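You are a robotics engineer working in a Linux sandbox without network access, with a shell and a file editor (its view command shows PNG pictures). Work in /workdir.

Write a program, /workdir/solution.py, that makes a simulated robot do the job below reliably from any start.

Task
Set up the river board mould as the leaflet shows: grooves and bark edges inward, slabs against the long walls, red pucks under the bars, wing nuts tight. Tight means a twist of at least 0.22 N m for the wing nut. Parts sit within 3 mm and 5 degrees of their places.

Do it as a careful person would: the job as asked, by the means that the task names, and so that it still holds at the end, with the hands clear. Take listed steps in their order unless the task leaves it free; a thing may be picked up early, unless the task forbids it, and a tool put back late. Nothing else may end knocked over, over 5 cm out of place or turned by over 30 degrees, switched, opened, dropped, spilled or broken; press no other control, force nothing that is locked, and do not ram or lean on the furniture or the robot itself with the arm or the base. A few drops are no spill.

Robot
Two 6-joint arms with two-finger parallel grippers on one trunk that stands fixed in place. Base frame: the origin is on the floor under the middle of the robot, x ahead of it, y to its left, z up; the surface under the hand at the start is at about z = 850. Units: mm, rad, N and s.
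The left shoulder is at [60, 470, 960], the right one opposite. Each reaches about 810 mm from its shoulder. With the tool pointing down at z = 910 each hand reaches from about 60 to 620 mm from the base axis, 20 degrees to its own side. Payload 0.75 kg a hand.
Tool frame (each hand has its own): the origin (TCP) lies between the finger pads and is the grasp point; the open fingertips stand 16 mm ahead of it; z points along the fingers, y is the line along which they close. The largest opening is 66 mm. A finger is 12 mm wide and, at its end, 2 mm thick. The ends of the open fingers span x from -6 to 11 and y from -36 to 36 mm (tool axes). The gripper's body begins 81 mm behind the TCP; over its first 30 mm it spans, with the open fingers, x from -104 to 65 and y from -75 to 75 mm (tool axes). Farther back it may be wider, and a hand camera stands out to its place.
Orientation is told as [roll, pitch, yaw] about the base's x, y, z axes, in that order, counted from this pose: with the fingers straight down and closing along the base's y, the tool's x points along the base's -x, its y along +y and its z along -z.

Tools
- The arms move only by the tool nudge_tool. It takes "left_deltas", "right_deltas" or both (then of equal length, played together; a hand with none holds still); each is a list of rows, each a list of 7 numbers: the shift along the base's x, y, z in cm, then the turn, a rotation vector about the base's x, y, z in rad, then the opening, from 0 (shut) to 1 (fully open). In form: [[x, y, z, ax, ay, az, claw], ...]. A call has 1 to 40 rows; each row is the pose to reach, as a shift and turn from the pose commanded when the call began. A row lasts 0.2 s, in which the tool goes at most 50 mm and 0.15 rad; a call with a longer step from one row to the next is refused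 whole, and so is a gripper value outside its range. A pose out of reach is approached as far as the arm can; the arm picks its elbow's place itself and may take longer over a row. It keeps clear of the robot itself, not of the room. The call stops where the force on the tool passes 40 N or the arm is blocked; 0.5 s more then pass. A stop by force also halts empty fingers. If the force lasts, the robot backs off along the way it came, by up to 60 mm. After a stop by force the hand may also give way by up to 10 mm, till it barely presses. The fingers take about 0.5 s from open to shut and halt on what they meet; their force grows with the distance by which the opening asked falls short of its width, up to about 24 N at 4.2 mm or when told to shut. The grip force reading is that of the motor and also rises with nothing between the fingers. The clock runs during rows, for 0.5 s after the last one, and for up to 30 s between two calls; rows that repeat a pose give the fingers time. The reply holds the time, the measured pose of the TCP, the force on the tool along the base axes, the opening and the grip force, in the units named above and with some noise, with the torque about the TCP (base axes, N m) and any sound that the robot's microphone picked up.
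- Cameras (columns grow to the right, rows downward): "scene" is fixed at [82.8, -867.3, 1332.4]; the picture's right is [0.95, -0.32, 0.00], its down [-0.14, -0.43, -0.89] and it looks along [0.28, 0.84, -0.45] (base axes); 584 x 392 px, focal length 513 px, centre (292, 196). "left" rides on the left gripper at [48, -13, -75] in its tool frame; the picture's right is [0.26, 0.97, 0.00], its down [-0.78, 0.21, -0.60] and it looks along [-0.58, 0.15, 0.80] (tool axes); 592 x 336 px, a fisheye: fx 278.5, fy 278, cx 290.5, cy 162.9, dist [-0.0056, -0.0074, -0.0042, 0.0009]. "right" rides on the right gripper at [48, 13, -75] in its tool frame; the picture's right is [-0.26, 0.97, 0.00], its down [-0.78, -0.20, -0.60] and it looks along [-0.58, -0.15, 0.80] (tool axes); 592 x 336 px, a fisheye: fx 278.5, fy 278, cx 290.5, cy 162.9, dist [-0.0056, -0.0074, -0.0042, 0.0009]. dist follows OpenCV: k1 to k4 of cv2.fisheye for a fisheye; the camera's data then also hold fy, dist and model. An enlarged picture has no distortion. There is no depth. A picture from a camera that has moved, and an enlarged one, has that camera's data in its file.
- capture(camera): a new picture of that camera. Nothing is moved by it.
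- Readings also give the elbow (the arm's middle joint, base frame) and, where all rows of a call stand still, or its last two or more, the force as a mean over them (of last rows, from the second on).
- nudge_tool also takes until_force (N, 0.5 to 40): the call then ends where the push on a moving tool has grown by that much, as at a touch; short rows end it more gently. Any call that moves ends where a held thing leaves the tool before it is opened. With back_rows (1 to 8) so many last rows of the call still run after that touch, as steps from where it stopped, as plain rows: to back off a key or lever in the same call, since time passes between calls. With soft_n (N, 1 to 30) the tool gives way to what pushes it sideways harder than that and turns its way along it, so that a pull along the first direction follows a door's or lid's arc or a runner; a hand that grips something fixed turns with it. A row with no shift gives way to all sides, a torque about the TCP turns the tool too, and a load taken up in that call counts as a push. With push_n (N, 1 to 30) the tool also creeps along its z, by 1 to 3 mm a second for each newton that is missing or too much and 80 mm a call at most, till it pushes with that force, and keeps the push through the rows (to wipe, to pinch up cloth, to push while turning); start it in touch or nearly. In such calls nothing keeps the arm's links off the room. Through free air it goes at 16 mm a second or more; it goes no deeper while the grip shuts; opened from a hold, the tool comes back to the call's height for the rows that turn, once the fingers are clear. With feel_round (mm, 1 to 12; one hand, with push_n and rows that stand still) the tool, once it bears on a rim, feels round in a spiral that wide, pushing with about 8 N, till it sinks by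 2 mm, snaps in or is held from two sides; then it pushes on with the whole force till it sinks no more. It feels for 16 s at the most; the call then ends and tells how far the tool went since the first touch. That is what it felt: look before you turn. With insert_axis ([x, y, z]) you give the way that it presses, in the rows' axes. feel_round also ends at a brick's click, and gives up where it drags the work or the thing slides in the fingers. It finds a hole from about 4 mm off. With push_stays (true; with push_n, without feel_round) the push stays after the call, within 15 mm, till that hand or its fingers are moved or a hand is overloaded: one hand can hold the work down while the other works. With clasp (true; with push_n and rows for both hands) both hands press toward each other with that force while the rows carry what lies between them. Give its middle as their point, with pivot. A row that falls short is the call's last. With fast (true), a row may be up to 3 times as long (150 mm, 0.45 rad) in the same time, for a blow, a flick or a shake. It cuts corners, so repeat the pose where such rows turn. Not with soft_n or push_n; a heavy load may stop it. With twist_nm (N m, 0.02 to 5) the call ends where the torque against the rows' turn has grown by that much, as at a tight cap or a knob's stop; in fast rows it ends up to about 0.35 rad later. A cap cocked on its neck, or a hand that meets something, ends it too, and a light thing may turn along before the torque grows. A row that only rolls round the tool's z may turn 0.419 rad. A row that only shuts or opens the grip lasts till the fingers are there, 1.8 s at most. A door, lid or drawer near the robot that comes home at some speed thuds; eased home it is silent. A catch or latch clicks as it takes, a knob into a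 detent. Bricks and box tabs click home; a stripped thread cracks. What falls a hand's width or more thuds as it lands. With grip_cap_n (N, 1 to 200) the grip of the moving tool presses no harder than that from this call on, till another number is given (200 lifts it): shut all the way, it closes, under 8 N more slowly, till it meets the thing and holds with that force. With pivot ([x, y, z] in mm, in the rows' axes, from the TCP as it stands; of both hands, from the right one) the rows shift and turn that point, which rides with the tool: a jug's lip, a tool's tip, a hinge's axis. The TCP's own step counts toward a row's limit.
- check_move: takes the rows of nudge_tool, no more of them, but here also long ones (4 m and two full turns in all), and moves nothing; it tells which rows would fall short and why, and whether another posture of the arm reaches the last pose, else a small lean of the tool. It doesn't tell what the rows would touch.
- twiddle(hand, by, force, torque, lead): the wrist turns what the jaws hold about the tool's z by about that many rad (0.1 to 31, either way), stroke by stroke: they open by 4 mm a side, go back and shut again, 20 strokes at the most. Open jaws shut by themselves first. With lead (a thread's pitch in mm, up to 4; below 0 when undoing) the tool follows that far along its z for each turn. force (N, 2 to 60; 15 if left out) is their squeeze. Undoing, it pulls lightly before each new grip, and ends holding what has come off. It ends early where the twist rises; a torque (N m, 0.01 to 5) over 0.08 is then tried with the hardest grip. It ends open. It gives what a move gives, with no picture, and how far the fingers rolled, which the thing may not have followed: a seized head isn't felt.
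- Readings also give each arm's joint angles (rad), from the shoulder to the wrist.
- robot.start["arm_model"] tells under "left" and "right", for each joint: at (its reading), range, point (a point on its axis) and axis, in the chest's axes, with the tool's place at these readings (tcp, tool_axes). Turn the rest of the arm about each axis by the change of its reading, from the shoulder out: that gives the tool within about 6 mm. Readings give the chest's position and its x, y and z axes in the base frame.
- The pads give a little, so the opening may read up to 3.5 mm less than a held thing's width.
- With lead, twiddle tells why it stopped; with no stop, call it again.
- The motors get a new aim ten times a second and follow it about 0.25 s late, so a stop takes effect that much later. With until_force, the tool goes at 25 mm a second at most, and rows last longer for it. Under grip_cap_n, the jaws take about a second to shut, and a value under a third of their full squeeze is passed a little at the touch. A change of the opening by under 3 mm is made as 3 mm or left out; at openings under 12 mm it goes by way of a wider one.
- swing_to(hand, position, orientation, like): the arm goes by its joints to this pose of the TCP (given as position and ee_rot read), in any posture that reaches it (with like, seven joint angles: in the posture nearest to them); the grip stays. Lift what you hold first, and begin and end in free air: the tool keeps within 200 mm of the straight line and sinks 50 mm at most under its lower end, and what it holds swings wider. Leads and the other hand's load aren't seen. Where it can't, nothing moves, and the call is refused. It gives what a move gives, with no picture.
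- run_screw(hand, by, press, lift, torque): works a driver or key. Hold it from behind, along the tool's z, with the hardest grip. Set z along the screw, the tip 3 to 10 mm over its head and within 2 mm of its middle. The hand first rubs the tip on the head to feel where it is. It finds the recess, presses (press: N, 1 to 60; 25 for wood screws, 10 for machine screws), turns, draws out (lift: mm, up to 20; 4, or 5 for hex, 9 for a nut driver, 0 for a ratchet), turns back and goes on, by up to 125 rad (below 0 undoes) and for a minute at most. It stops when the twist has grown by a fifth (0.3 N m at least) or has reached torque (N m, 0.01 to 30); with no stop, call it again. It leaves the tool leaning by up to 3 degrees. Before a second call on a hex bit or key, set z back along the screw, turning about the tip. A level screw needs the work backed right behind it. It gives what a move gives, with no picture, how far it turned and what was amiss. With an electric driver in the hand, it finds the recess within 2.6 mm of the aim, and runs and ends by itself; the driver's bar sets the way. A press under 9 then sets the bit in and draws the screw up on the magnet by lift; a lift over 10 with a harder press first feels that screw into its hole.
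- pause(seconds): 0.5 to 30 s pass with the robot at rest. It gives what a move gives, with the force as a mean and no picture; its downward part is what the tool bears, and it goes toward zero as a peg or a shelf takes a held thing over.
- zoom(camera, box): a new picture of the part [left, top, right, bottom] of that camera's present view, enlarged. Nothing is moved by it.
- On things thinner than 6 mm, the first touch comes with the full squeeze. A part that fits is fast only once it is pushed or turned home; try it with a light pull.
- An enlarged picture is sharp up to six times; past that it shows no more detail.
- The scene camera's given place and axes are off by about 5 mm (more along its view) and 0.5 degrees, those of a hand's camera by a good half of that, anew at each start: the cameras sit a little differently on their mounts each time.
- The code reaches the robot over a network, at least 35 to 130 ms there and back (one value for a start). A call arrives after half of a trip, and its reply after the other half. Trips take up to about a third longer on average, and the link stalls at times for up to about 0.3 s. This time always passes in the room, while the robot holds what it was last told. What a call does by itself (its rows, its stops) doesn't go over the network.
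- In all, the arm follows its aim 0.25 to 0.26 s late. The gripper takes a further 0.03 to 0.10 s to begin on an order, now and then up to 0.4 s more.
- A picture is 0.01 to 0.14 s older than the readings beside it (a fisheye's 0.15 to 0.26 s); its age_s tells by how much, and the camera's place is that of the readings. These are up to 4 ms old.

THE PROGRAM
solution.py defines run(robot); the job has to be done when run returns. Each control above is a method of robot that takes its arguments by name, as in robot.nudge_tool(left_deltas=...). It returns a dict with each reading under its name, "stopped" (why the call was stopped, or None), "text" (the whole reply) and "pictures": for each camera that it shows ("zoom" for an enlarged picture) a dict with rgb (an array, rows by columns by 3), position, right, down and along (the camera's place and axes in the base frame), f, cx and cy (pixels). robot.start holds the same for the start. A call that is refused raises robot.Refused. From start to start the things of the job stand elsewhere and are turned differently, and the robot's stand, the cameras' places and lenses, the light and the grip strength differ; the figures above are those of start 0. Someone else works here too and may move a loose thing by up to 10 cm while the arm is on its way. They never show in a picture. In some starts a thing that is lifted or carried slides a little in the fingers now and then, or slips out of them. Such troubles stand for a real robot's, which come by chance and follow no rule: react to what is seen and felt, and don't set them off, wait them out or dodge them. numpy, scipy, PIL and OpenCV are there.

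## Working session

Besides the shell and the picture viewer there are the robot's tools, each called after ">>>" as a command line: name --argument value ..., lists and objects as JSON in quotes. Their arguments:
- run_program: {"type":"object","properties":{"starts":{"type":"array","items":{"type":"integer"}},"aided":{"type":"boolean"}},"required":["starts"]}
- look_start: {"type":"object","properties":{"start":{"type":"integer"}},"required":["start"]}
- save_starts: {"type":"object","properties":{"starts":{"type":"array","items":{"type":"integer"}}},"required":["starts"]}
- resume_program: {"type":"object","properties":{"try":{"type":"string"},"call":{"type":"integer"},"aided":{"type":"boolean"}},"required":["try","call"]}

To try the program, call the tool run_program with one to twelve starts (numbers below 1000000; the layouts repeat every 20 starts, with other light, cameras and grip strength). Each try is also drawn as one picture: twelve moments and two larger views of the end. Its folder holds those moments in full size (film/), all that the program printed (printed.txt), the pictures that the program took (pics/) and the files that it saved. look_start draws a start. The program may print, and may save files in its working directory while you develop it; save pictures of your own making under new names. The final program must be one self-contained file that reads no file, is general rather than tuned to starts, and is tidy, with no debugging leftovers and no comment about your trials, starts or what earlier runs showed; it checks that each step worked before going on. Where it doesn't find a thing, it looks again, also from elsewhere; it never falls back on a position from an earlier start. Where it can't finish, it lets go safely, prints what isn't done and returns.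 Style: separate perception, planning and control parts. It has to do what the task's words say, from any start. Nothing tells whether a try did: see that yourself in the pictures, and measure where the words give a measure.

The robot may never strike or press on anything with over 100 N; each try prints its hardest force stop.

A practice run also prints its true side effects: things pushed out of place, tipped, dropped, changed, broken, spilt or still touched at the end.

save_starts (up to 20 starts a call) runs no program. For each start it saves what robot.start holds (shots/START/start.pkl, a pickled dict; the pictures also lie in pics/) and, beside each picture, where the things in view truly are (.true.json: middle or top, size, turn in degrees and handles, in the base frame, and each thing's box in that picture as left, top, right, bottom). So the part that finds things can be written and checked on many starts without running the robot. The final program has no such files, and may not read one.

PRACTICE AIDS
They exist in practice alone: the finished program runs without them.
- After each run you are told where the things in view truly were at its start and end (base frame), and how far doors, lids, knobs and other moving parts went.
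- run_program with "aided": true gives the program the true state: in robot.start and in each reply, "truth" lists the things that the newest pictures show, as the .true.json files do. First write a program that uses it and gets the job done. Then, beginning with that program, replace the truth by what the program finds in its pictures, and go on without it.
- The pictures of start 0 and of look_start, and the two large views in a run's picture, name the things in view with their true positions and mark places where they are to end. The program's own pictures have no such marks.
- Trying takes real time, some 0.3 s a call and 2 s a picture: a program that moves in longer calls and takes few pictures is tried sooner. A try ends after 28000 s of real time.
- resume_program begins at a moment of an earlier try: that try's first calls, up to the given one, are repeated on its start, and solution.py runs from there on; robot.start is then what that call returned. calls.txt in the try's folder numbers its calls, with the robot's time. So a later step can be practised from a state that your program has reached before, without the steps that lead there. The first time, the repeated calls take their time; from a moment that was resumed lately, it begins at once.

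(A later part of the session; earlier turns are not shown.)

```bash
cd /workdir; cat src/k_survey.py src/n_nuts.py src/o_job.py
```

```text
from j_motion import *
# ======================================================================================
# Control 2: the first look round
# ======================================================================================

FIRST_LOOKS = [(400, -40, 0), (400, -20, 80), (470, -120, 0), (400, 60, 30), (330, -100, -30)]
BOARD_LOOKS = {'right': [(130, 190, 300, 45), (300, 140, 300, 0), (420, 150, 260, 0), (430, 10, 260, 0), (400, 30, 280, -70),
                         (270, -20, 320, 0)],
               'left': [(0, 0, 320, 0), (-20, 20, 300, -80), (-60, 190, 300, -50), (-270, 170, 320, 0), (-240, 0, 320, 0),
                        (-350, 60, 320, -80), (-460, -20, 320, 0), (-480, 170, 320, 0), (-600, 60, 320, 0), (-560, 80, 320, 75)]}
SEARCH_ORDER = [LONG, CLAMP, WALNUT_SLAB, ASH_SLAB, PUCK, END, WASHER, NUT]


class Survey:
    def __init__(self, scene, arms):
        self.scene, self.arms, self.shots = scene, arms, []

    def look(self, arm, target, distance, yaw):
        for goal in viewpoints(arm.hand, target, distance, yaw * DEG)[:1]:
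            with contextlib.suppress(Setback):
                arm.anchor()
                arm.glide([goal], hold=2)
        self.shots.append(arm.shoot_wide())
        learn(self.scene, self.shots[-1], [], fingers=True)

    def refreshed(self):
        return [shot.refresh() for shot in self.shots]

    def settle_on_plate(self, shots):
        for shot in shots:
            if len(Edges(shot.refresh(), [self.scene.plate])) > 120:
                self.scene.accept(self.scene.fit(shot, wide=True), trust=False)
                learn(self.scene, shot)

    def run(self):
        left, right = self.arms
        left.park()
        for count, (x, y, yaw) in enumerate(FIRST_LOOKS, 1):
            self.look(right, np.array([x, y, TABLE_Z + 20]), 320, yaw)
            if count >= 3:
                score, T = find_plate(self.refreshed())
                trace('plate', score, T[:3, 3], heading(T[:3, 0]) / DEG)
                if score > 0.5:
                    break
        self.scene.plate = self.scene.add(Part(BASE_PLATE, T), spread([25, 25, 0.02], [0.02, 0.02, 5]))
        self.settle_on_plate(self.shots)
        for arm in (right, left):
            for x, y, distance, yaw in BOARD_LOOKS[arm.hand.name]:
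                self.look(arm, apply(self.scene.board, (x, y, -10)), distance, yaw)
                self.settle_on_plate(self.shots[-1:])
            arm.park()
        self.find_parts()

    def find_parts(self):
        board = self.scene.board[2, 3] + BOARD_TOP
        for kind in SEARCH_ORDER:
            xs, ys = ((-720, 490), (-110, 260)) if kind is END else BOARD
            region = apply(self.scene.board, box_corners(xs, ys, (0,)))
            for body in seek(kind, self.refreshed(), region, [board + h for h in kind.heights], list(self.scene.parts), kind.count, 0.42):
                part = Part(kind, body.T)
                self.scene.add(part, resting_spread(part))
            if kind in (ASH_SLAB, WASHER):
                for shot in self.shots:
                    learn(self.scene, shot)
from m_refind import *
# ======================================================================================
# Control 5: running the wing nuts down, with the fingers as a fork round the hub
# ======================================================================================

PITCH, MOST_STROKES = 1.25, 24
TOUCH_TWIST, TIGHT_TWIST = 0.25, 0.55
FORK_GAP, FORK_CLEAR = 22.0, 53.0
FORK_POINT, NUT_POINT = np.array([0.0, 0.0, 9.0]), np.array([0.0, 0.0, 16.0])
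STROKE_END, WINGS_FREE, WINGS_DRIVEN = 1.9, 0.15, 0.8


def wing_angle(hand, angles, nut):
    """By how much a nut's wings are behind the tool's x, for a tool that turns clockwise."""
    return wrap(heading(nut.T[:3, 0]) - heading(hand.tool_at(angles)[:3, 0]), np.pi)


def fork_angles(hand, nut):
    """The joint angles at which a stroke on a nut starts, and their cost. The last joint's axis passes
    through the nut as steeply as it can, and the wings stand clear of the fingers."""
    leans, point = np.arange(0, 30, 1.0) * DEG, apply(nut.T, NUT_POINT)
    R = rot_z(heading(point - hand.chain.shoulder)) @ axis_turns(1, -leans) @ TOOL_DOWN
    angles = hand.angles_for(pose(point - R @ FORK_POINT, R))
    costs = strain(hand.chain, angles) + 25 * leans ** 2
    best = angles[costs.argmin()]
    best[5] = wrap(best[5] + WINGS_FREE - wing_angle(hand, best, nut) + 1.1, np.pi) - 1.1
    return best, costs.min()


class Screwing:
    """Half a turn at each stroke: the fingers close to a fork and roll, then open and roll back."""

    def __init__(self, worker, nut):
        self.worker, self.nut = worker, nut
        self.hand = min(worker.arms, key=lambda hand: fork_angles(hand, nut)[1])
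        self.arm = worker.arms[self.hand]

    @property
    def start(self):
        return self.hand.tool_at(fork_angles(self.hand, self.nut)[0])

    @property
    def height(self):
        """How far the nut is over its seat."""
        return misplacement(self.worker.plate.T, self.nut, self.nut.place)[2]

    def approach(self):
        worker, arm = self.worker, self.arm
        worker.travel(arm, worker.hover(arm, self.start, FORK_CLEAR, 15), FORK_CLEAR)
        if not worker.observe(arm, self.nut, 0.3):
            raise Lost(self.nut)
        arm.through([self.start])

    def pull(self):
        """Turn on in small steps till the twist at rest is well over what counts as tight."""
        for _ in range(14):
            if self.arm.twist > TIGHT_TWIST or self.hand.angles[5] > self.hand.chain.limits[1, 5] - 0.15:
                break
            self.arm.roll(0.08)
            trace('      pull', round(self.hand.angles[5], 3), round(self.arm.twist, 2))
        return self.arm.twist > TIGHT_TWIST

    def stroke(self):
        """Returns whether the stroke was held up, and whether the nut has come tight."""
        arm, hand, nut = self.arm, self.hand, self.nut
        miss = arm.misses(self.start, FORK_POINT)
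        if norm(miss[:2]) > 2 or abs(miss[2]) > 3 or abs(wing_angle(hand, hand.angles, nut) - WINGS_FREE) > 0.3:
            arm.home_in(self.start, 1.5, FORK_POINT[None], 2.5, 3)
        driven_from = hand.angles[5] + WINGS_DRIVEN - wing_angle(hand, hand.angles, nut)
        arm.claw = FORK_GAP / FULL_OPENING
        stopped = arm.roll(STROKE_END - hand.angles[5], 0.39 if self.height > 1.6 else 0.18, wait=2, twist_nm=TOUCH_TWIST)
        tight = stopped and self.height < 2 and self.pull()
        turn = max(hand.angles[5] - driven_from, 0)
        nut.T = lifted(nut.T @ pose(R=rot_z(-turn)), -min(turn * PITCH / (2 * np.pi), max(self.height, 0)))
        self.worker.scene.loosen(nut, spread([0, 0, 0.4], [0, 0, 8]))
        arm.claw = FORK_CLEAR / FULL_OPENING
        arm.roll(-0.4 if tight else fork_angles(hand, nut)[0][5] - hand.angles[5], wait=2)
        trace('   stroke', stopped, tight, round(turn, 2), round(self.height, 2))
        return stopped, tight

    def run(self):
        self.approach()
        for _ in range(MOST_STROKES):
            stopped, tight = self.stroke()
            if stopped or not self.worker.observe(self.arm, self.nut, 0):
                self.arm.rise(45)
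                self.worker.jostled(1)
                if not self.worker.observe(self.arm, self.nut, 0.3):
                    raise Lost(self.nut)
                self.nut.tight = tight and self.height < 1.2
                if self.nut.tight:
                    return
                self.approach()
        raise Setback('a nut does not run down')
from n_nuts import *
# ======================================================================================
# The job
# ======================================================================================

MOST_SETBACKS, MOST_ACTIONS = 14, 60
PLACE_SHIFT, PLACE_TURN = 3.0, 5 * DEG


class Unfinished(Exception):
    """The job can't be taken any further."""


class Job:
    def __init__(self, robot):
        self.robot, self.scene, self.steps = robot, Scene(robot.start), leaflet()
        self.arms = [Arm(robot, self.scene, hand) for hand in self.scene.hands]
        self.worker = self.finder = None
        self.at_mould, self.lost = False, []

    def begin(self):
        Survey(self.scene, self.arms).run()
        self.worker = Worker(self.scene, self.arms)
        self.finder = Finder(self.worker)

    def occupant(self, place):
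        return next((part for part in self.scene.parts if part.place is place), None)

    def vacant(self, places):
        return [place for place in places if not self.occupant(place)]

    def loose(self, kind):
        return [part for part in self.scene.parts if part.kind is kind and not part.place]

    def adopt(self, part, places):
        """Take a part that was found again as placed, if it lies in one of the places."""
        for place in places:
            step = misplacement(self.scene.plate.T, part, place)
            step[:3] -= place.offset * np.clip(step[:3] @ place.offset / max(place.offset @ place.offset, 1), 0, 1.3)
            if place.kind is part.kind and norm(step[:3]) < PLACE_SHIFT and norm(step[3:]) < (PLACE_TURN if part.shape.radius > 50 else 12 * DEG):
                self.scene.fix(part, self.scene.plate, place, part.T, WAYS[part.kind].play)

    def bring(self, vacant):
        """Make one move that takes a part to, or nearer to, one of the vacant places."""
        kind = vacant[0].kind
        vacant = [place for place in vacant if place.kind is kind]
        if not self.loose(kind) and not any(self.finder.sweep(kind, len(vacant), attempt) for attempt in range(3)):
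            raise Unfinished(f'no {kind.name} was found')
        move = plan_move(self.scene, vacant)
        if move is None:
            trace('   no plan')
            raise Lost(self.loose(kind)[0])
        trace('=== move', move.part.name, move.hand.name, 'place' if move.place else 'stop', round(move.cost, 1), move.point, 'lean', round(np.arccos(-(move.part.T @ move.grasp)[2, 2]) / DEG))
        try:
            self.worker.pick(move)
            self.at_mould = bool(move.place)
            self.worker.put(move.place, move.stopover)
        except Setback:
            move.part.setbacks += 1
            raise

    def advance(self, places):
        """Do the next thing that a step of the leaflet still needs. Returns False if it needs nothing."""
        mould, self.at_mould = self.scene.plate.T, True
        for part in filter(None, map(self.occupant, places)):
            allowed = min(1.8 + 0.25 * part.place.retouches, PLACE_SHIFT)
            if part.kind in SLABS and slab_gaps(mould, part).max() > allowed - 0.3:
                part.place.retouches += 1
                self.worker.push(part)
                return True
            if part.kind is PUCK and norm(misplacement(mould, part, part.place)[:2]) > allowed:
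                part.place.retouches += 1
                self.scene.free(part)
            if part.kind is NUT and not part.tight:
                Screwing(self.worker, part).run()
                return True
        vacant, self.at_mould = self.vacant(places), False
        if vacant:
            self.bring(vacant)
        return bool(vacant)

    def unload(self, gently):
        """Get both hands empty and clear. A held part is set down properly if it can be seen in the
        fingers, and else let go of where it was taken from."""
        worker = self.worker
        for arm in self.arms:
            if not arm.parked:
                arm.relax()
        arm = worker.loaded_arm()
        if arm:
            part = arm.hand.part
            self.lost.append(part)
            if arm.hand.opening < 1 or worker.on_stud(part):
                worker.drop(arm)
            else:
                arm.rise(worker.hover_height(arm, arm.hand.tool, None, 15))
                if gently and worker.holds(arm) and worker.observe(arm, part, 3):
                    worker.put(None, stopovers(self.scene, part))
                    self.lost = [other for other in self.lost if other is not part]
                else:
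                    worker.put_back(arm)
        for arm in self.arms:
            if not arm.parked:
                arm.rise(worker.hover_height(arm, arm.hand.tool, None, 15))

    def recover(self, places, in_a_row):
        """Clear up after a setback, and find what was lost or moved in it."""
        self.worker.jostled(1.5)
        self.unload(in_a_row < 3 and self.scene.plate not in self.lost)
        if self.at_mould and not self.finder.check_mould():
            raise Unfinished('the mould was not found again')
        self.at_mould = False
        self.finder.strays()
        for _ in range(2):
            for part in self.lost:
                if part in self.scene.parts and part is not self.scene.plate:
                    for found in self.finder.refind(part, self.vacant(places)):
                        self.adopt(found, self.vacant(places))
            self.lost = self.finder.strays()
        self.lost = []

    def complete(self, places):
        """Do one step of the leaflet."""
        count = in_a_row = 0
        for _ in range(MOST_ACTIONS):
            checkpoint('s', (self, places, in_a_row))
            try:
                if in_a_row:
                    self.recover(places, in_a_row)
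                    in_a_row = 0
                elif not self.advance(places):
                    return
            except Unfinished:
                raise
            except Exception as setback:
                trace('!!! SETBACK', setback, '' if isinstance(setback, Setback) else 'CRASH' + __import__('traceback').format_exc())
                self.lost += [setback.part] if isinstance(setback, Lost) else []
                count, in_a_row = count + 1, in_a_row + 1
                if count > MOST_SETBACKS:
                    break
        raise Unfinished(f'a {places[0].kind.name} would not go in place')

    def faults(self):
        """What isn't as the leaflet shows."""
        for place in itertools.chain(*self.steps):
            part = self.occupant(place)
            step = part and misplacement(self.scene.plate.T, part, place)
            if not part or norm(step[:3]) > PLACE_SHIFT or norm(step[3:]) > PLACE_TURN:
                yield f'a {place.kind.name} is not in its place'
            elif part.kind is NUT and not part.tight:
                yield 'a wing nut is not tight'

    def finish(self):
        """Leave the hands empty and clear, after a last look at the mould."""
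        self.unload(False)
        for yaw in (0, 80):
            self.finder.look(self.scene.plate.at, 300, yaw)
        for arm in self.arms:
            if not arm.parked:
                self.worker.park(arm)

    def run(self):
        try:
            self.begin()
            for places in self.steps:
                self.complete(places)
        except Exception as reason:
            trace('CRASH', __import__('traceback').format_exc())
            print('Stopped:', reason)
        for _ in range(3 if self.worker else 0):
            try:
                self.finish()
                break
            except Exception as reason:
                print('While clearing up:', reason)
        faults = sorted(set(self.faults()))
        trace('FINAL', faults, *[f'\n   FINAL {p.name} {misplacement(self.scene.plate.T, p, p.place) * [1, 1, 1, 57, 57, 57]}' for p in self.scene.parts if p.place])
        print(f'Not done: {"; ".join(faults)}.' if faults else 'The mould is set up.')


def run(robot):
    Job(robot).run()
```

```bash
cd /workdir; cat src/j_motion.py src/c_parts.py
```

```text
from i_plan import *
# ======================================================================================
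# Control 1: moving one arm and taking its pictures
# ======================================================================================

DEAD_BAND = np.array([3.0, 17.0, 4.0, 3.0, 6.0, 3.0]) * 1e-3
SLACK = np.array([0.6, 1.0, 1.0, 1.5, 1.5, 2.0]) * 1e-3
OWN_SAG = np.array([0.0, 2.8, 1.5, 0.0, 7.0, 0.0]) * 1e-3
COMPLIANCE = np.array([8.5, 10.0, 5.0, 8.0, 10.0, 10.0]) * 1e-3
MOST_ROWS, MOST_BIAS, EASY_BEND = 40, 0.03, 0.33


class Setback(Exception):
    """A step didn't work, and has to be planned anew."""


def row_lengths(chain, path):
    """The steps along a path of joint angles, as shares of what one row may do."""
    poses = chain.forward(np.array(path))
    turns = Rotation.from_matrix(poses[1:, :3, :3] @ np.swapaxes(poses[:-1, :3, :3], 1, 2)).magnitude()
    rolls = ~np.diff(path, axis=0)[:, :5].any(1)
    return np.maximum(np.linalg.norm(np.diff(poses[:, :3, 3], axis=0), axis=1) / 50, turns / np.where(rolls, 0.41, 0.15))


def paced(chain, path, speed):
    """Rows of joint angles along a path, easing in and out. Speed is the share of a row's limit.
    A stretched arm goes slower, as its force reading is easily upset."""
    bends = path[1:, 2]
    lengths = np.maximum(row_lengths(chain, path) * np.maximum(speed / np.maximum(1.25 * bends ** 2, 0.12), 1),
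                         speed * np.abs(np.diff(path[:, 2])) / np.maximum(0.2 * (bends - 0.2), 0.02))
    travelled = np.r_[0, np.cumsum(lengths + 1e-6)]
    for count in itertools.count(1):
        pace = np.minimum(np.minimum(np.arange(count), np.arange(count)[::-1]) + 1, 3)
        if pace.max() / pace.sum() * travelled[-1] <= speed:
            stations = np.cumsum(pace) / pace.sum() * travelled[-1]
            return np.array([np.interp(stations, travelled, column) for column in path.T]).T


class Arm:
    """The joints rest anywhere within a dead band round their command, so the command leads
    each joint by the band on the side that it is to move to. It also makes up for a load that it bears."""

    def __init__(self, robot, scene, hand):
        self.robot, self.scene, self.hand, self.chain = robot, scene, hand, hand.chain
        self.claw, self.haste, self.bearing, self.reply, self.parked = 1.0, 1.0, False, robot.start, False
        self.bias = self.anchored_bias = np.zeros(6)
        self.resync()

    def sag(self, angles):
        """How far the joints rest beyond their command, under the weight of the arm and its load."""
        return self.hand.own_torques(angles) * OWN_SAG + self.hand.load_torques(angles) * COMPLIANCE * self.bearing

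    def resync(self):
        """Start afresh from where the arm rests. Its command is then known only roughly."""
        self.aim, self.side, self.doubt, self.adrift = self.hand.angles, np.zeros(6), 0.005 ** 2, True
        self.command = self.aim - 0.85 * self.sag(self.aim)

    def anchor(self):
        """In free air, make a command that is known only roughly the true one."""
        if self.adrift:
            self.adrift, self.bias = False, self.anchored_bias
            T, name = self.chain.forward(self.command), self.hand.name
            angles = Rotation.from_matrix(T[:3, :3] @ TOOL_DOWN.T).as_euler('xyz')
            if self.take(self.robot.swing_to(hand=name, position=T[:3, 3].tolist(), orientation=angles.tolist(),
                                             like=list(self.reply[name + '_joint angles']))):
                self.resync()

    def take(self, reply):
        self.reply = reply
        for hand in self.scene.hands:
            hand.read(reply)
        self.scene.follow_hands()
        return reply['stopped']

    def send(self, commands, **options):
        """Play commanded joint angles as rows. Returns whether a stop that the options ask for came."""
        self.parked, path = False, np.array([self.command, *commands])
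        poses = self.chain.forward(path)
        poses = [poses[0]] + [blend(A, B, share) for A, B, length in zip(poses, poses[1:], row_lengths(self.chain, path))
                              for share in np.linspace(0, 1, int(length * 1.03) + 2)[1:]]
        for first in range(0, len(poses) - 1, MOST_ROWS):
            deltas = [[*(step_between(poses[first], T) * np.repeat([0.1, 1], 3)).tolist(), float(self.claw)]
                      for T in poses[first + 1:first + 1 + MOST_ROWS]]
            if self.take(self.robot.nudge_tool(**{self.hand.name + '_deltas': deltas}, **options)):
                self.resync()
                if not options:
                    self.haste = max(0.7 * self.haste, 0.4)
                    raise Setback(self.reply['stopped'])
                return True
        self.command = path[-1]
        record(self)
        return False

    def follow(self, rows, free=True, hold=1, **options):
        """Lead the joints through rows of wanted angles. A free move teaches the arm its bias and
        ends in the middle of the dead band, where nothing creeps. Other moves go on from the last aim."""
        rows = np.array(rows)
        turning = start = self.hand.angles if free else self.aim
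        leads = []
        for row in rows:
            moving = np.abs(row - turning) > SLACK
            self.side, turning = np.where(moving, np.sign(row - turning), self.side), np.where(moving, row, turning)
            leads.append(DEAD_BAND * self.side)
        commands = list(rows + self.bias - self.sag(rows) + leads)
        if self.send(commands + commands[-1:] * hold + [commands[-1] - 0.8 * leads[-1]] * free, **options):
            return True
        self.aim = rows[-1]
        if free:
            self.doubt += (0.003 * norm(rows[-1] - start)) ** 2 + 0.001 ** 2
            gain = self.doubt / (self.doubt + 0.003 ** 2)
            learned = np.clip(self.bias + gain * (rows[-1] - self.hand.angles), -MOST_BIAS, MOST_BIAS) - self.bias
            self.bias, self.doubt = self.bias + learned, self.doubt * (1 - gain)
            self.anchored_bias = self.anchored_bias if self.adrift else self.bias
            self.adrift |= np.abs(rows[-1] - self.hand.angles).max() > 2 * MOST_BIAS
            self.aim, self.side = rows[-1] - learned + 0.2 * leads[-1], np.zeros(6)
        return False

    def glide(self, path, speed=0.7, **options):
        """Go along a path of joint angles."""
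        path = [self.hand.angles if options.get('free', True) else self.aim, *path]
        dense = np.vstack([np.linspace(a, b, int(norm(b - a) / 0.05) + 2)[:-1] for a, b in zip(path, path[1:])] + path[-1:])
        return self.follow(paced(self.chain, dense, min(speed, max(speed * self.haste, 0.15))), **options)

    def through(self, poses, speed=0.2, **options):
        """Take the tool straight from pose to pose."""
        path, start = [], self.hand.tool if options.get('free', True) else self.hand.tool_at(self.aim)
        for T in poses:
            step = step_between(start, T)
            path += list(stepped(start, np.linspace(0, 1, int(norm(step * np.repeat([1, 150], 3)) / 15) + 2)[1:, None] * step))
            start = T
        return self.glide(self.reachable(np.array(path)), speed, **options)

    def dip(self, depth):
        """Lower the tool by the shoulder alone, which keeps it best in line."""
        self.follow([self.aim + np.eye(6)[1] * depth / norm((self.hand.tool[:3, 3] - self.chain.shoulder)[:2])], free=False, hold=2)

    def press(self, sinking, step, enough=np.inf):
        """Dip bit by bit till the tool bears lightly on something, which is expected where sinking()
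        is zero, or till it has sunk enough. Returns whether it has."""
        last = -np.inf
        for count in range(5):
            sunk = sinking()
            if sunk > enough or -0.5 < sunk < last + 0.7:
                return sunk > enough
            self.dip(step if count else step - 1 - min(sunk, 0))
            last = sunk
        return sinking() > enough

    def roll(self, angle, step=0.39, wait=0, **options):
        """Turn the tool about its own axis by the last joint alone, after so many rows for the fingers."""
        turns = np.outer(np.r_[np.zeros(wait), np.linspace(0, angle, int(abs(angle) / step) + 2)[1:]], np.eye(6)[5])
        self.aim = self.aim + turns[-1]
        return self.send(self.command + turns, **options)

    def slide(self, direction, most, lag=3.5, first=2.5):
        """Go on in a direction till the tool stays behind its aim, as at a touch. Returns how far the aim went."""
        start, origin = self.hand.tool_at(self.aim), self.hand.tool[:3, 3]
        for way in np.arange(max(first, lag), most + lag + 2.5, 2.5):
            self.through([shifted(start, direction * way)], 0.1, free=False)
            gone = (self.hand.tool[:3, 3] - origin) @ direction
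            trace('      slide', way, round(gone, 1))
            if way - gone > lag:
                break
        way = min(way, gone + 1.5)
        self.through([shifted(start, direction * way)], 0.1, free=False)
        return way

    def relax(self):
        """Stop pressing on what the tool touches."""
        self.aim, self.side = self.hand.angles, np.zeros(6)
        self.follow([self.aim], free=False)

    def reachable(self, T):
        """Joint angles for tool poses, kept within the joints' ranges. Where the elbow would be too
        straight, the tool leans a little about its tip, and beyond that it stays short."""
        chain, outward = self.chain, unit(self.chain.wrist(T))
        excess = np.maximum(chain.span(self.hand.angles_for(T)[..., 2:3]) - chain.span(EASY_BEND), 0)
        axis, gained = np.cross(T[..., :3, 2], outward), np.minimum(excess, 15)
        R = rot(axis * gained / (chain.lengths[5] + TIP[2]) / np.maximum((axis ** 2).sum(-1, keepdims=True), 0.3)) @ T[..., :3, :3]
        angles = self.hand.angles_for(pose(apply(T, TIP) - R @ TIP - outward * (excess - gained), R))
        return np.clip(self.hand.angles + wrap(angles - self.hand.angles), *chain.limits)

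    def rise(self, height, speed=0.2, **options):
        return self.glide(raised_angles(self.hand, np.tile(self.hand.angles, (4, 1)), np.linspace(0, height, 5)[1:]), speed, **options)

    def misses(self, T, points):
        """How far points of the tool are from where they would be with the tool at T."""
        return apply(T, points) - apply(self.hand.tool, points)

    def home_in(self, T, tolerance, points=TIP[None], height=1.5, tries=6):
        """Correct until points of the tool are over their places at the pose T. Returns False if
        something keeps the tool from coming down."""
        bias, unmade, misses = self.bias, 0, self.misses(T, points)
        for attempt in range(tries):
            slack, turn = 1 + attempt / tries / 2, norm(step_between(self.hand.tool, T)[3:])
            trace('      home', attempt, misses.ravel(), round(turn / DEG, 1))
            if np.linalg.norm(misses[:, :2], axis=1).max() < tolerance * slack and np.abs(misses[:, 2]).max() < height * slack \
                    and turn < 1.2 * DEG * slack:
                break
            self.follow([self.reachable(T)])
            wanted, misses = -misses[:, 2].mean(), self.misses(T, points)
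            unmade = unmade + wanted if -misses[:, 2].mean() > max(0.8 * wanted, height) else 0
            if unmade > 12:
                self.bias = bias
                self.relax()
                return False
        return True

    @property
    def twist(self):
        """The torque with which the tool turns something clockwise about its own axis."""
        return -np.dot(self.reply[self.hand.name + '_moment'], self.hand.tool[:3, 2])

    def set_opening(self, opening, **options):
        self.claw = np.clip(opening / FULL_OPENING, 0, 1)
        return self.send([self.command] * 2, **options)

    def shoot_wide(self):
        return Shot(self.hand, self.robot.zoom(camera=self.hand.name, box=[100, 0, 492, 220])['pictures']['zoom'])

    def shoot(self, points, least=130):
        """An enlarged picture that shows these points, at least so many pixels to each side."""
        lens, local = self.hand.lens, apply(inv(self.hand.tool @ self.hand.mount), np.atleast_2d(points))
        off_axis = np.arctan2(np.linalg.norm(local[:, :2], axis=1), local[:, 2])
        size = np.array(lens['rgb'].shape[1::-1])
        pixels = np.clip(unit(local[:, :2]) * off_axis[:, None] * lens['f'] + [lens['cx'], lens['cy']],
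                         [size[0] * 0.15, 0], [size[0] * 0.85, size[1]])
        middle = (pixels.min(0) + pixels.max(0)) / 2
        half = np.maximum(np.ptp(pixels, axis=0) / 2 + 10, least)
        box = np.r_[np.maximum(middle - half, 0), np.minimum(middle + half, size)]
        reply = self.robot.zoom(camera=self.hand.name, box=box.tolist())
        return Shot(self.hand, reply['pictures']['zoom'])

    @property
    def parking(self):
        return self.chain.inverse(pose(self.chain.shoulder * [1, 1.02, 1] + [200, 0, 140], TOOL_DOWN))

    def park(self, path=()):
        self.anchor()
        self.glide([*path, self.parking])
        self.parked = True
from b_shapes import *
# ======================================================================================
# The kit. In the mould's frame the origin is the middle of the plate's top, x runs along
# the long walls and y points away from the robot. A part's origin is the middle of its foot.
# ======================================================================================

ANY, DARK, WHITE, METAL, MIRROR, RED, HOLE, WALNUT, ASH = range(9)

TABLE_Z, BOARD_THICKNESS, PLATE_HEIGHT = 850.0, 12.0, 17.0
BOARD = ((-490.0, 490.0), (-110.0, 240.0))
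PLATE = (340.0, 210.0, 15.0)
STUD_X, STUD_Y, STUD_TOP, STUD_RADIUS = 80.0, 87.5, 74.0, 3.9
LONG_WALL = (340.0, 25.0, 40.0)
GROOVE = (139.5, 160.5, 6.5)
END_WALL = (162.0, 20.0, 40.0)
SLAB_LENGTH, SLAB_HEIGHT, SLAB_BACK = 278.0, 25.0, 23.5
ASH_WIDTHS = [55.6, 56.4, 56.5, 54.5, 50.3, 46.9, 43.9, 43.6, 44.1, 44.5, 43.8, 41.5, 39.1, 38.6, 40.3, 43.2, 46.2, 49.5, 52.3, 52.3, 50.5]
WALNUT_WIDTHS = [39.8, 43.5, 46.9, 50.1, 51.9, 51.6, 50.6, 50.8, 52.0, 53.6, 54.5, 53.2, 49.7, 46.5, 43.1, 40.3, 39.6, 40.7, 41.9, 41.7, 40.5]
BAR = (209.6, 27.6, 16.0)
PUCK_RADIUS, PUCK_HEIGHT, PUCK_Y = 14.9, 14.0, 53.5
WASHER_RADIUS, WASHER_HEIGHT = 11.85, 2.0
HUB_RADIUS, HUB_HEIGHT, WING_THICKNESS = 8.0, 11.7, 3.3
WING = [(7.0, 1.4), (12.5, 2.8), (20.35, 12.1), (20.2, 20.4), (12.5, 20.3), (7.0, 10.5)]


def plate_shape(size=PLATE, top=STUD_TOP, sx=STUD_X, sy=STUD_Y, radius=STUD_RADIUS, face=2.85, inset=0.3):
    shape = Shape(5.0)
    length, width, height = size
    shape.prism(rectangle(length, width), -height, -inset, DARK, uprights=False)
    shape.solids.append(Solid(extruded(rectangle(length, width), -height, -inset)))
    for x, y in itertools.product((-sx, sx), (-sy, sy)):
        shape.shaft((x, y), radius, 10, top - 20, ANY)
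        shape.shaft((x, y), radius, top - 18, top - 1.5, METAL)
        shape.rim((x, y, top), face, 1, ANY, count=20)
        shape.cylinder((x, y), radius, 0, top - 1)
    return shape


def long_wall_shape(size=LONG_WALL, groove=GROOVE, hole=4.45, sx=STUD_X):
    """The grooves are on the +y side."""
    shape = Shape(4.0)
    (x, y), height, (a, b, depth) = (size[0] / 2, size[1] / 2), size[2], groove
    shape.prism([(-x, -y), (x, -y), (x, y), (b, y), (b, y - depth), (a, y - depth), (a, y),
                 (-a, y), (-a, y - depth), (-b, y - depth), (-b, y), (-x, y)], 0, height, WHITE)
    for side in (-1, 1):
        shape.rim((side * sx, 0, height), hole, 1, HOLE, hole=True, count=20)
    for xs, ys in (((-x, x), (-y, y - depth)), ((-a, a), (0, y)), ((b, x), (0, y)), ((-x, -b), (0, y))):
        shape.solids.append(Solid(box_corners(xs, ys, (0, height))))
    return shape


def block_shape(size, look):
    shape = Shape(3.0)
    shape.prism(rectangle(*size[:2]), 0, size[2], look)
    shape.solids.append(Solid(extruded(rectangle(*size[:2]), 0, size[2])))
    return shape


def bar_shape(size=BAR, hole=4.9, sy=STUD_Y):
    shape = block_shape(size, METAL)
    for side in (-1, 1):
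        shape.rim((side * sy, 0, size[2]), hole, 1, HOLE, hole=True, count=20)
    return shape


def slab_shape(widths, length=SLAB_LENGTH, height=SLAB_HEIGHT):
    """The sawn edge is at y = -SLAB_BACK and the bark on the +y side."""
    shape = Shape(3.5, flaw=0.7)
    bark = np.c_[np.linspace(-length / 2, length / 2, len(widths)), np.array(widths) - SLAB_BACK]
    shape.prism(np.vstack([bark[[0, -1]] * [1, 0] - [0, SLAB_BACK], bark[::-1]]), 0, height, ANY)
    for i in range(0, len(bark) - 1, 4):
        piece = bark[i:i + 5]
        shape.solids.append(Solid(extruded(np.vstack([piece, piece[[0, -1]] * [1, 0] - [0, SLAB_BACK]]), 0, height)))
    return shape


def disc_shape(radius, height, look, bore=None):
    shape = Shape(2.0)
    shape.rim((0, 0, height), radius, 1, look, count=40)
    shape.rim((0, 0, 0), radius, -1, look, count=40)
    if bore:
        shape.rim((0, 0, height), bore, 1, HOLE, hole=True, count=20)
    else:
        shape.shaft((0, 0), radius, 0, height, look)
    shape.cylinder((0, 0), radius, 0, height)
    return shape


def nut_shape(radius=HUB_RADIUS, height=HUB_HEIGHT, wing=WING, thickness=WING_THICKNESS, bore=4.9):
    """The wings lie along x."""
    shape = Shape(1.2, shiny=True)
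    shape.rim((0, 0, height), radius, 1, METAL, count=32)
    shape.rim((0, 0, height), bore, 1, ANY, hole=True, count=20)
    shape.rim((0, 0, 0), radius, -1, METAL, count=32)
    shape.cylinder((0, 0), radius, 0, height)
    for turn in (0, np.pi):
        frame = pose(R=rot_z(turn) @ rot(EX * np.pi / 2))
        shape.prism(wing, -thickness / 2, thickness / 2, METAL, frame, skip=(len(wing) - 1,))
        shape.solids.append(Solid(apply(frame, extruded(np.array(wing), -thickness / 2, thickness / 2))))
    return shape


UPRIGHT, ON_SIDE = np.eye(3), rot(EX * np.pi / 2)


class Kind:
    """A sort of part. It is sought with its foot at the given heights over the board, and its
    shape repeats after a turn by period about its z."""

    def __init__(self, name, shape, look, count, mass, period, heights=(0,), rests=(UPRIGHT,)):
        self.name, self.shape, self.look, self.count, self.mass = name, shape, look, count, mass
        self.period, self.heights, self.rests = period, heights, rests

    def resting(self, R, z):
        """The pose in which the part, turned by R, stands on the level z with its middle at x = y = 0."""
        return pose([*-(R @ self.shape.centre)[:2], z - (self.shape.corners @ R[2]).min()], R)


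BASE_PLATE = Kind('plate', plate_shape(), DARK, 1, 0, np.pi)
LONG = Kind('long wall', long_wall_shape(), WHITE, 2, 0.32, 2 * np.pi)
END = Kind('end wall', block_shape(END_WALL, WHITE), WHITE, 2, 0.12, np.pi, (0, -BOARD_THICKNESS / 2, -BOARD_THICKNESS),
           (UPRIGHT, ON_SIDE))
ASH_SLAB = Kind('ash slab', slab_shape(ASH_WIDTHS), ASH, 1, 0.22, 2 * np.pi)
WALNUT_SLAB = Kind('walnut slab', slab_shape(WALNUT_WIDTHS), WALNUT, 1, 0.21, 2 * np.pi)
SLABS = (ASH_SLAB, WALNUT_SLAB)
PUCK = Kind('puck', disc_shape(PUCK_RADIUS, PUCK_HEIGHT, RED), RED, 4, 0.01, 0)
CLAMP = Kind('bar', bar_shape(), METAL, 2, 0.25, np.pi)
WASHER = Kind('washer', disc_shape(WASHER_RADIUS, WASHER_HEIGHT, METAL, 4.4), MIRROR, 4, 0.006, 0, (8, 0))
NUT = Kind('wing nut', nut_shape(), MIRROR, 4, 0.025, np.pi, rests=(UPRIGHT, ON_SIDE))

# The gripper, in the tool's frame. A finger is a wedge that touches with its tip.
TIP = np.array([3.8, 0.0, 16.0])
FULL_OPENING = 66.0
GRIPPER_BODY = [box_corners((-30, 24), (-77, 77), (-108, -80)), box_corners((-42, 18), (-24, 24), (-160, -100)),
                np.vstack([box_corners((-115, -68), (-24, 24), (-135, -102)), box_corners((-60, -30), (-24, 24), (-155, -125))]),
                box_corners((-28, 28), (-38, 38), (-230, -150))]
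CAMERA_BODY = box_corners((20, 67), (-28, 28), (-100, -70))


@functools.lru_cache(maxsize=None)
def gripper_shape(opening):
    shape = Shape(1.5)
    for side in (-1, 1):
        def points(rows):
            return np.array([(x, side * (opening / 2 + y), z) for x, y, z in rows])

        tip = points([(8.8, -0.15, 16), (-1.25, -0.15, 16), (8.8, 1.8, 16), (-1.25, 1.8, 16)])
        root = points([(17.7, 4.3, -29), (-17.35, 4.3, -29), (17.7, 21.55, -29), (-17.35, 21.55, -29)])
        inner, outer = unit([0, -side * 45, -4.45]), unit([0, side * 45, 19.75])
        shape.line(tip[0], tip[1], inner, EZ, DARK)
        shape.line(tip[1], root[1], inner, unit([-45, 0, 16.1]), DARK)
        shape.line(tip[2], root[2], unit([45, 0, 8.9]), outer, DARK)
        knuckle = points([(x, y, z) for x, z in ((17.7, -29), (-17.35, -29), (27, -47), (27, -57), (-30, -55),
                                                 (18, -82), (-26, -82)) for y in (4.3, 27)])
        shape.solids += [Solid(np.vstack([tip, root])), Solid(knuckle)]
    shape.solids += [Solid(corners) for corners in GRIPPER_BODY]
    return shape
```

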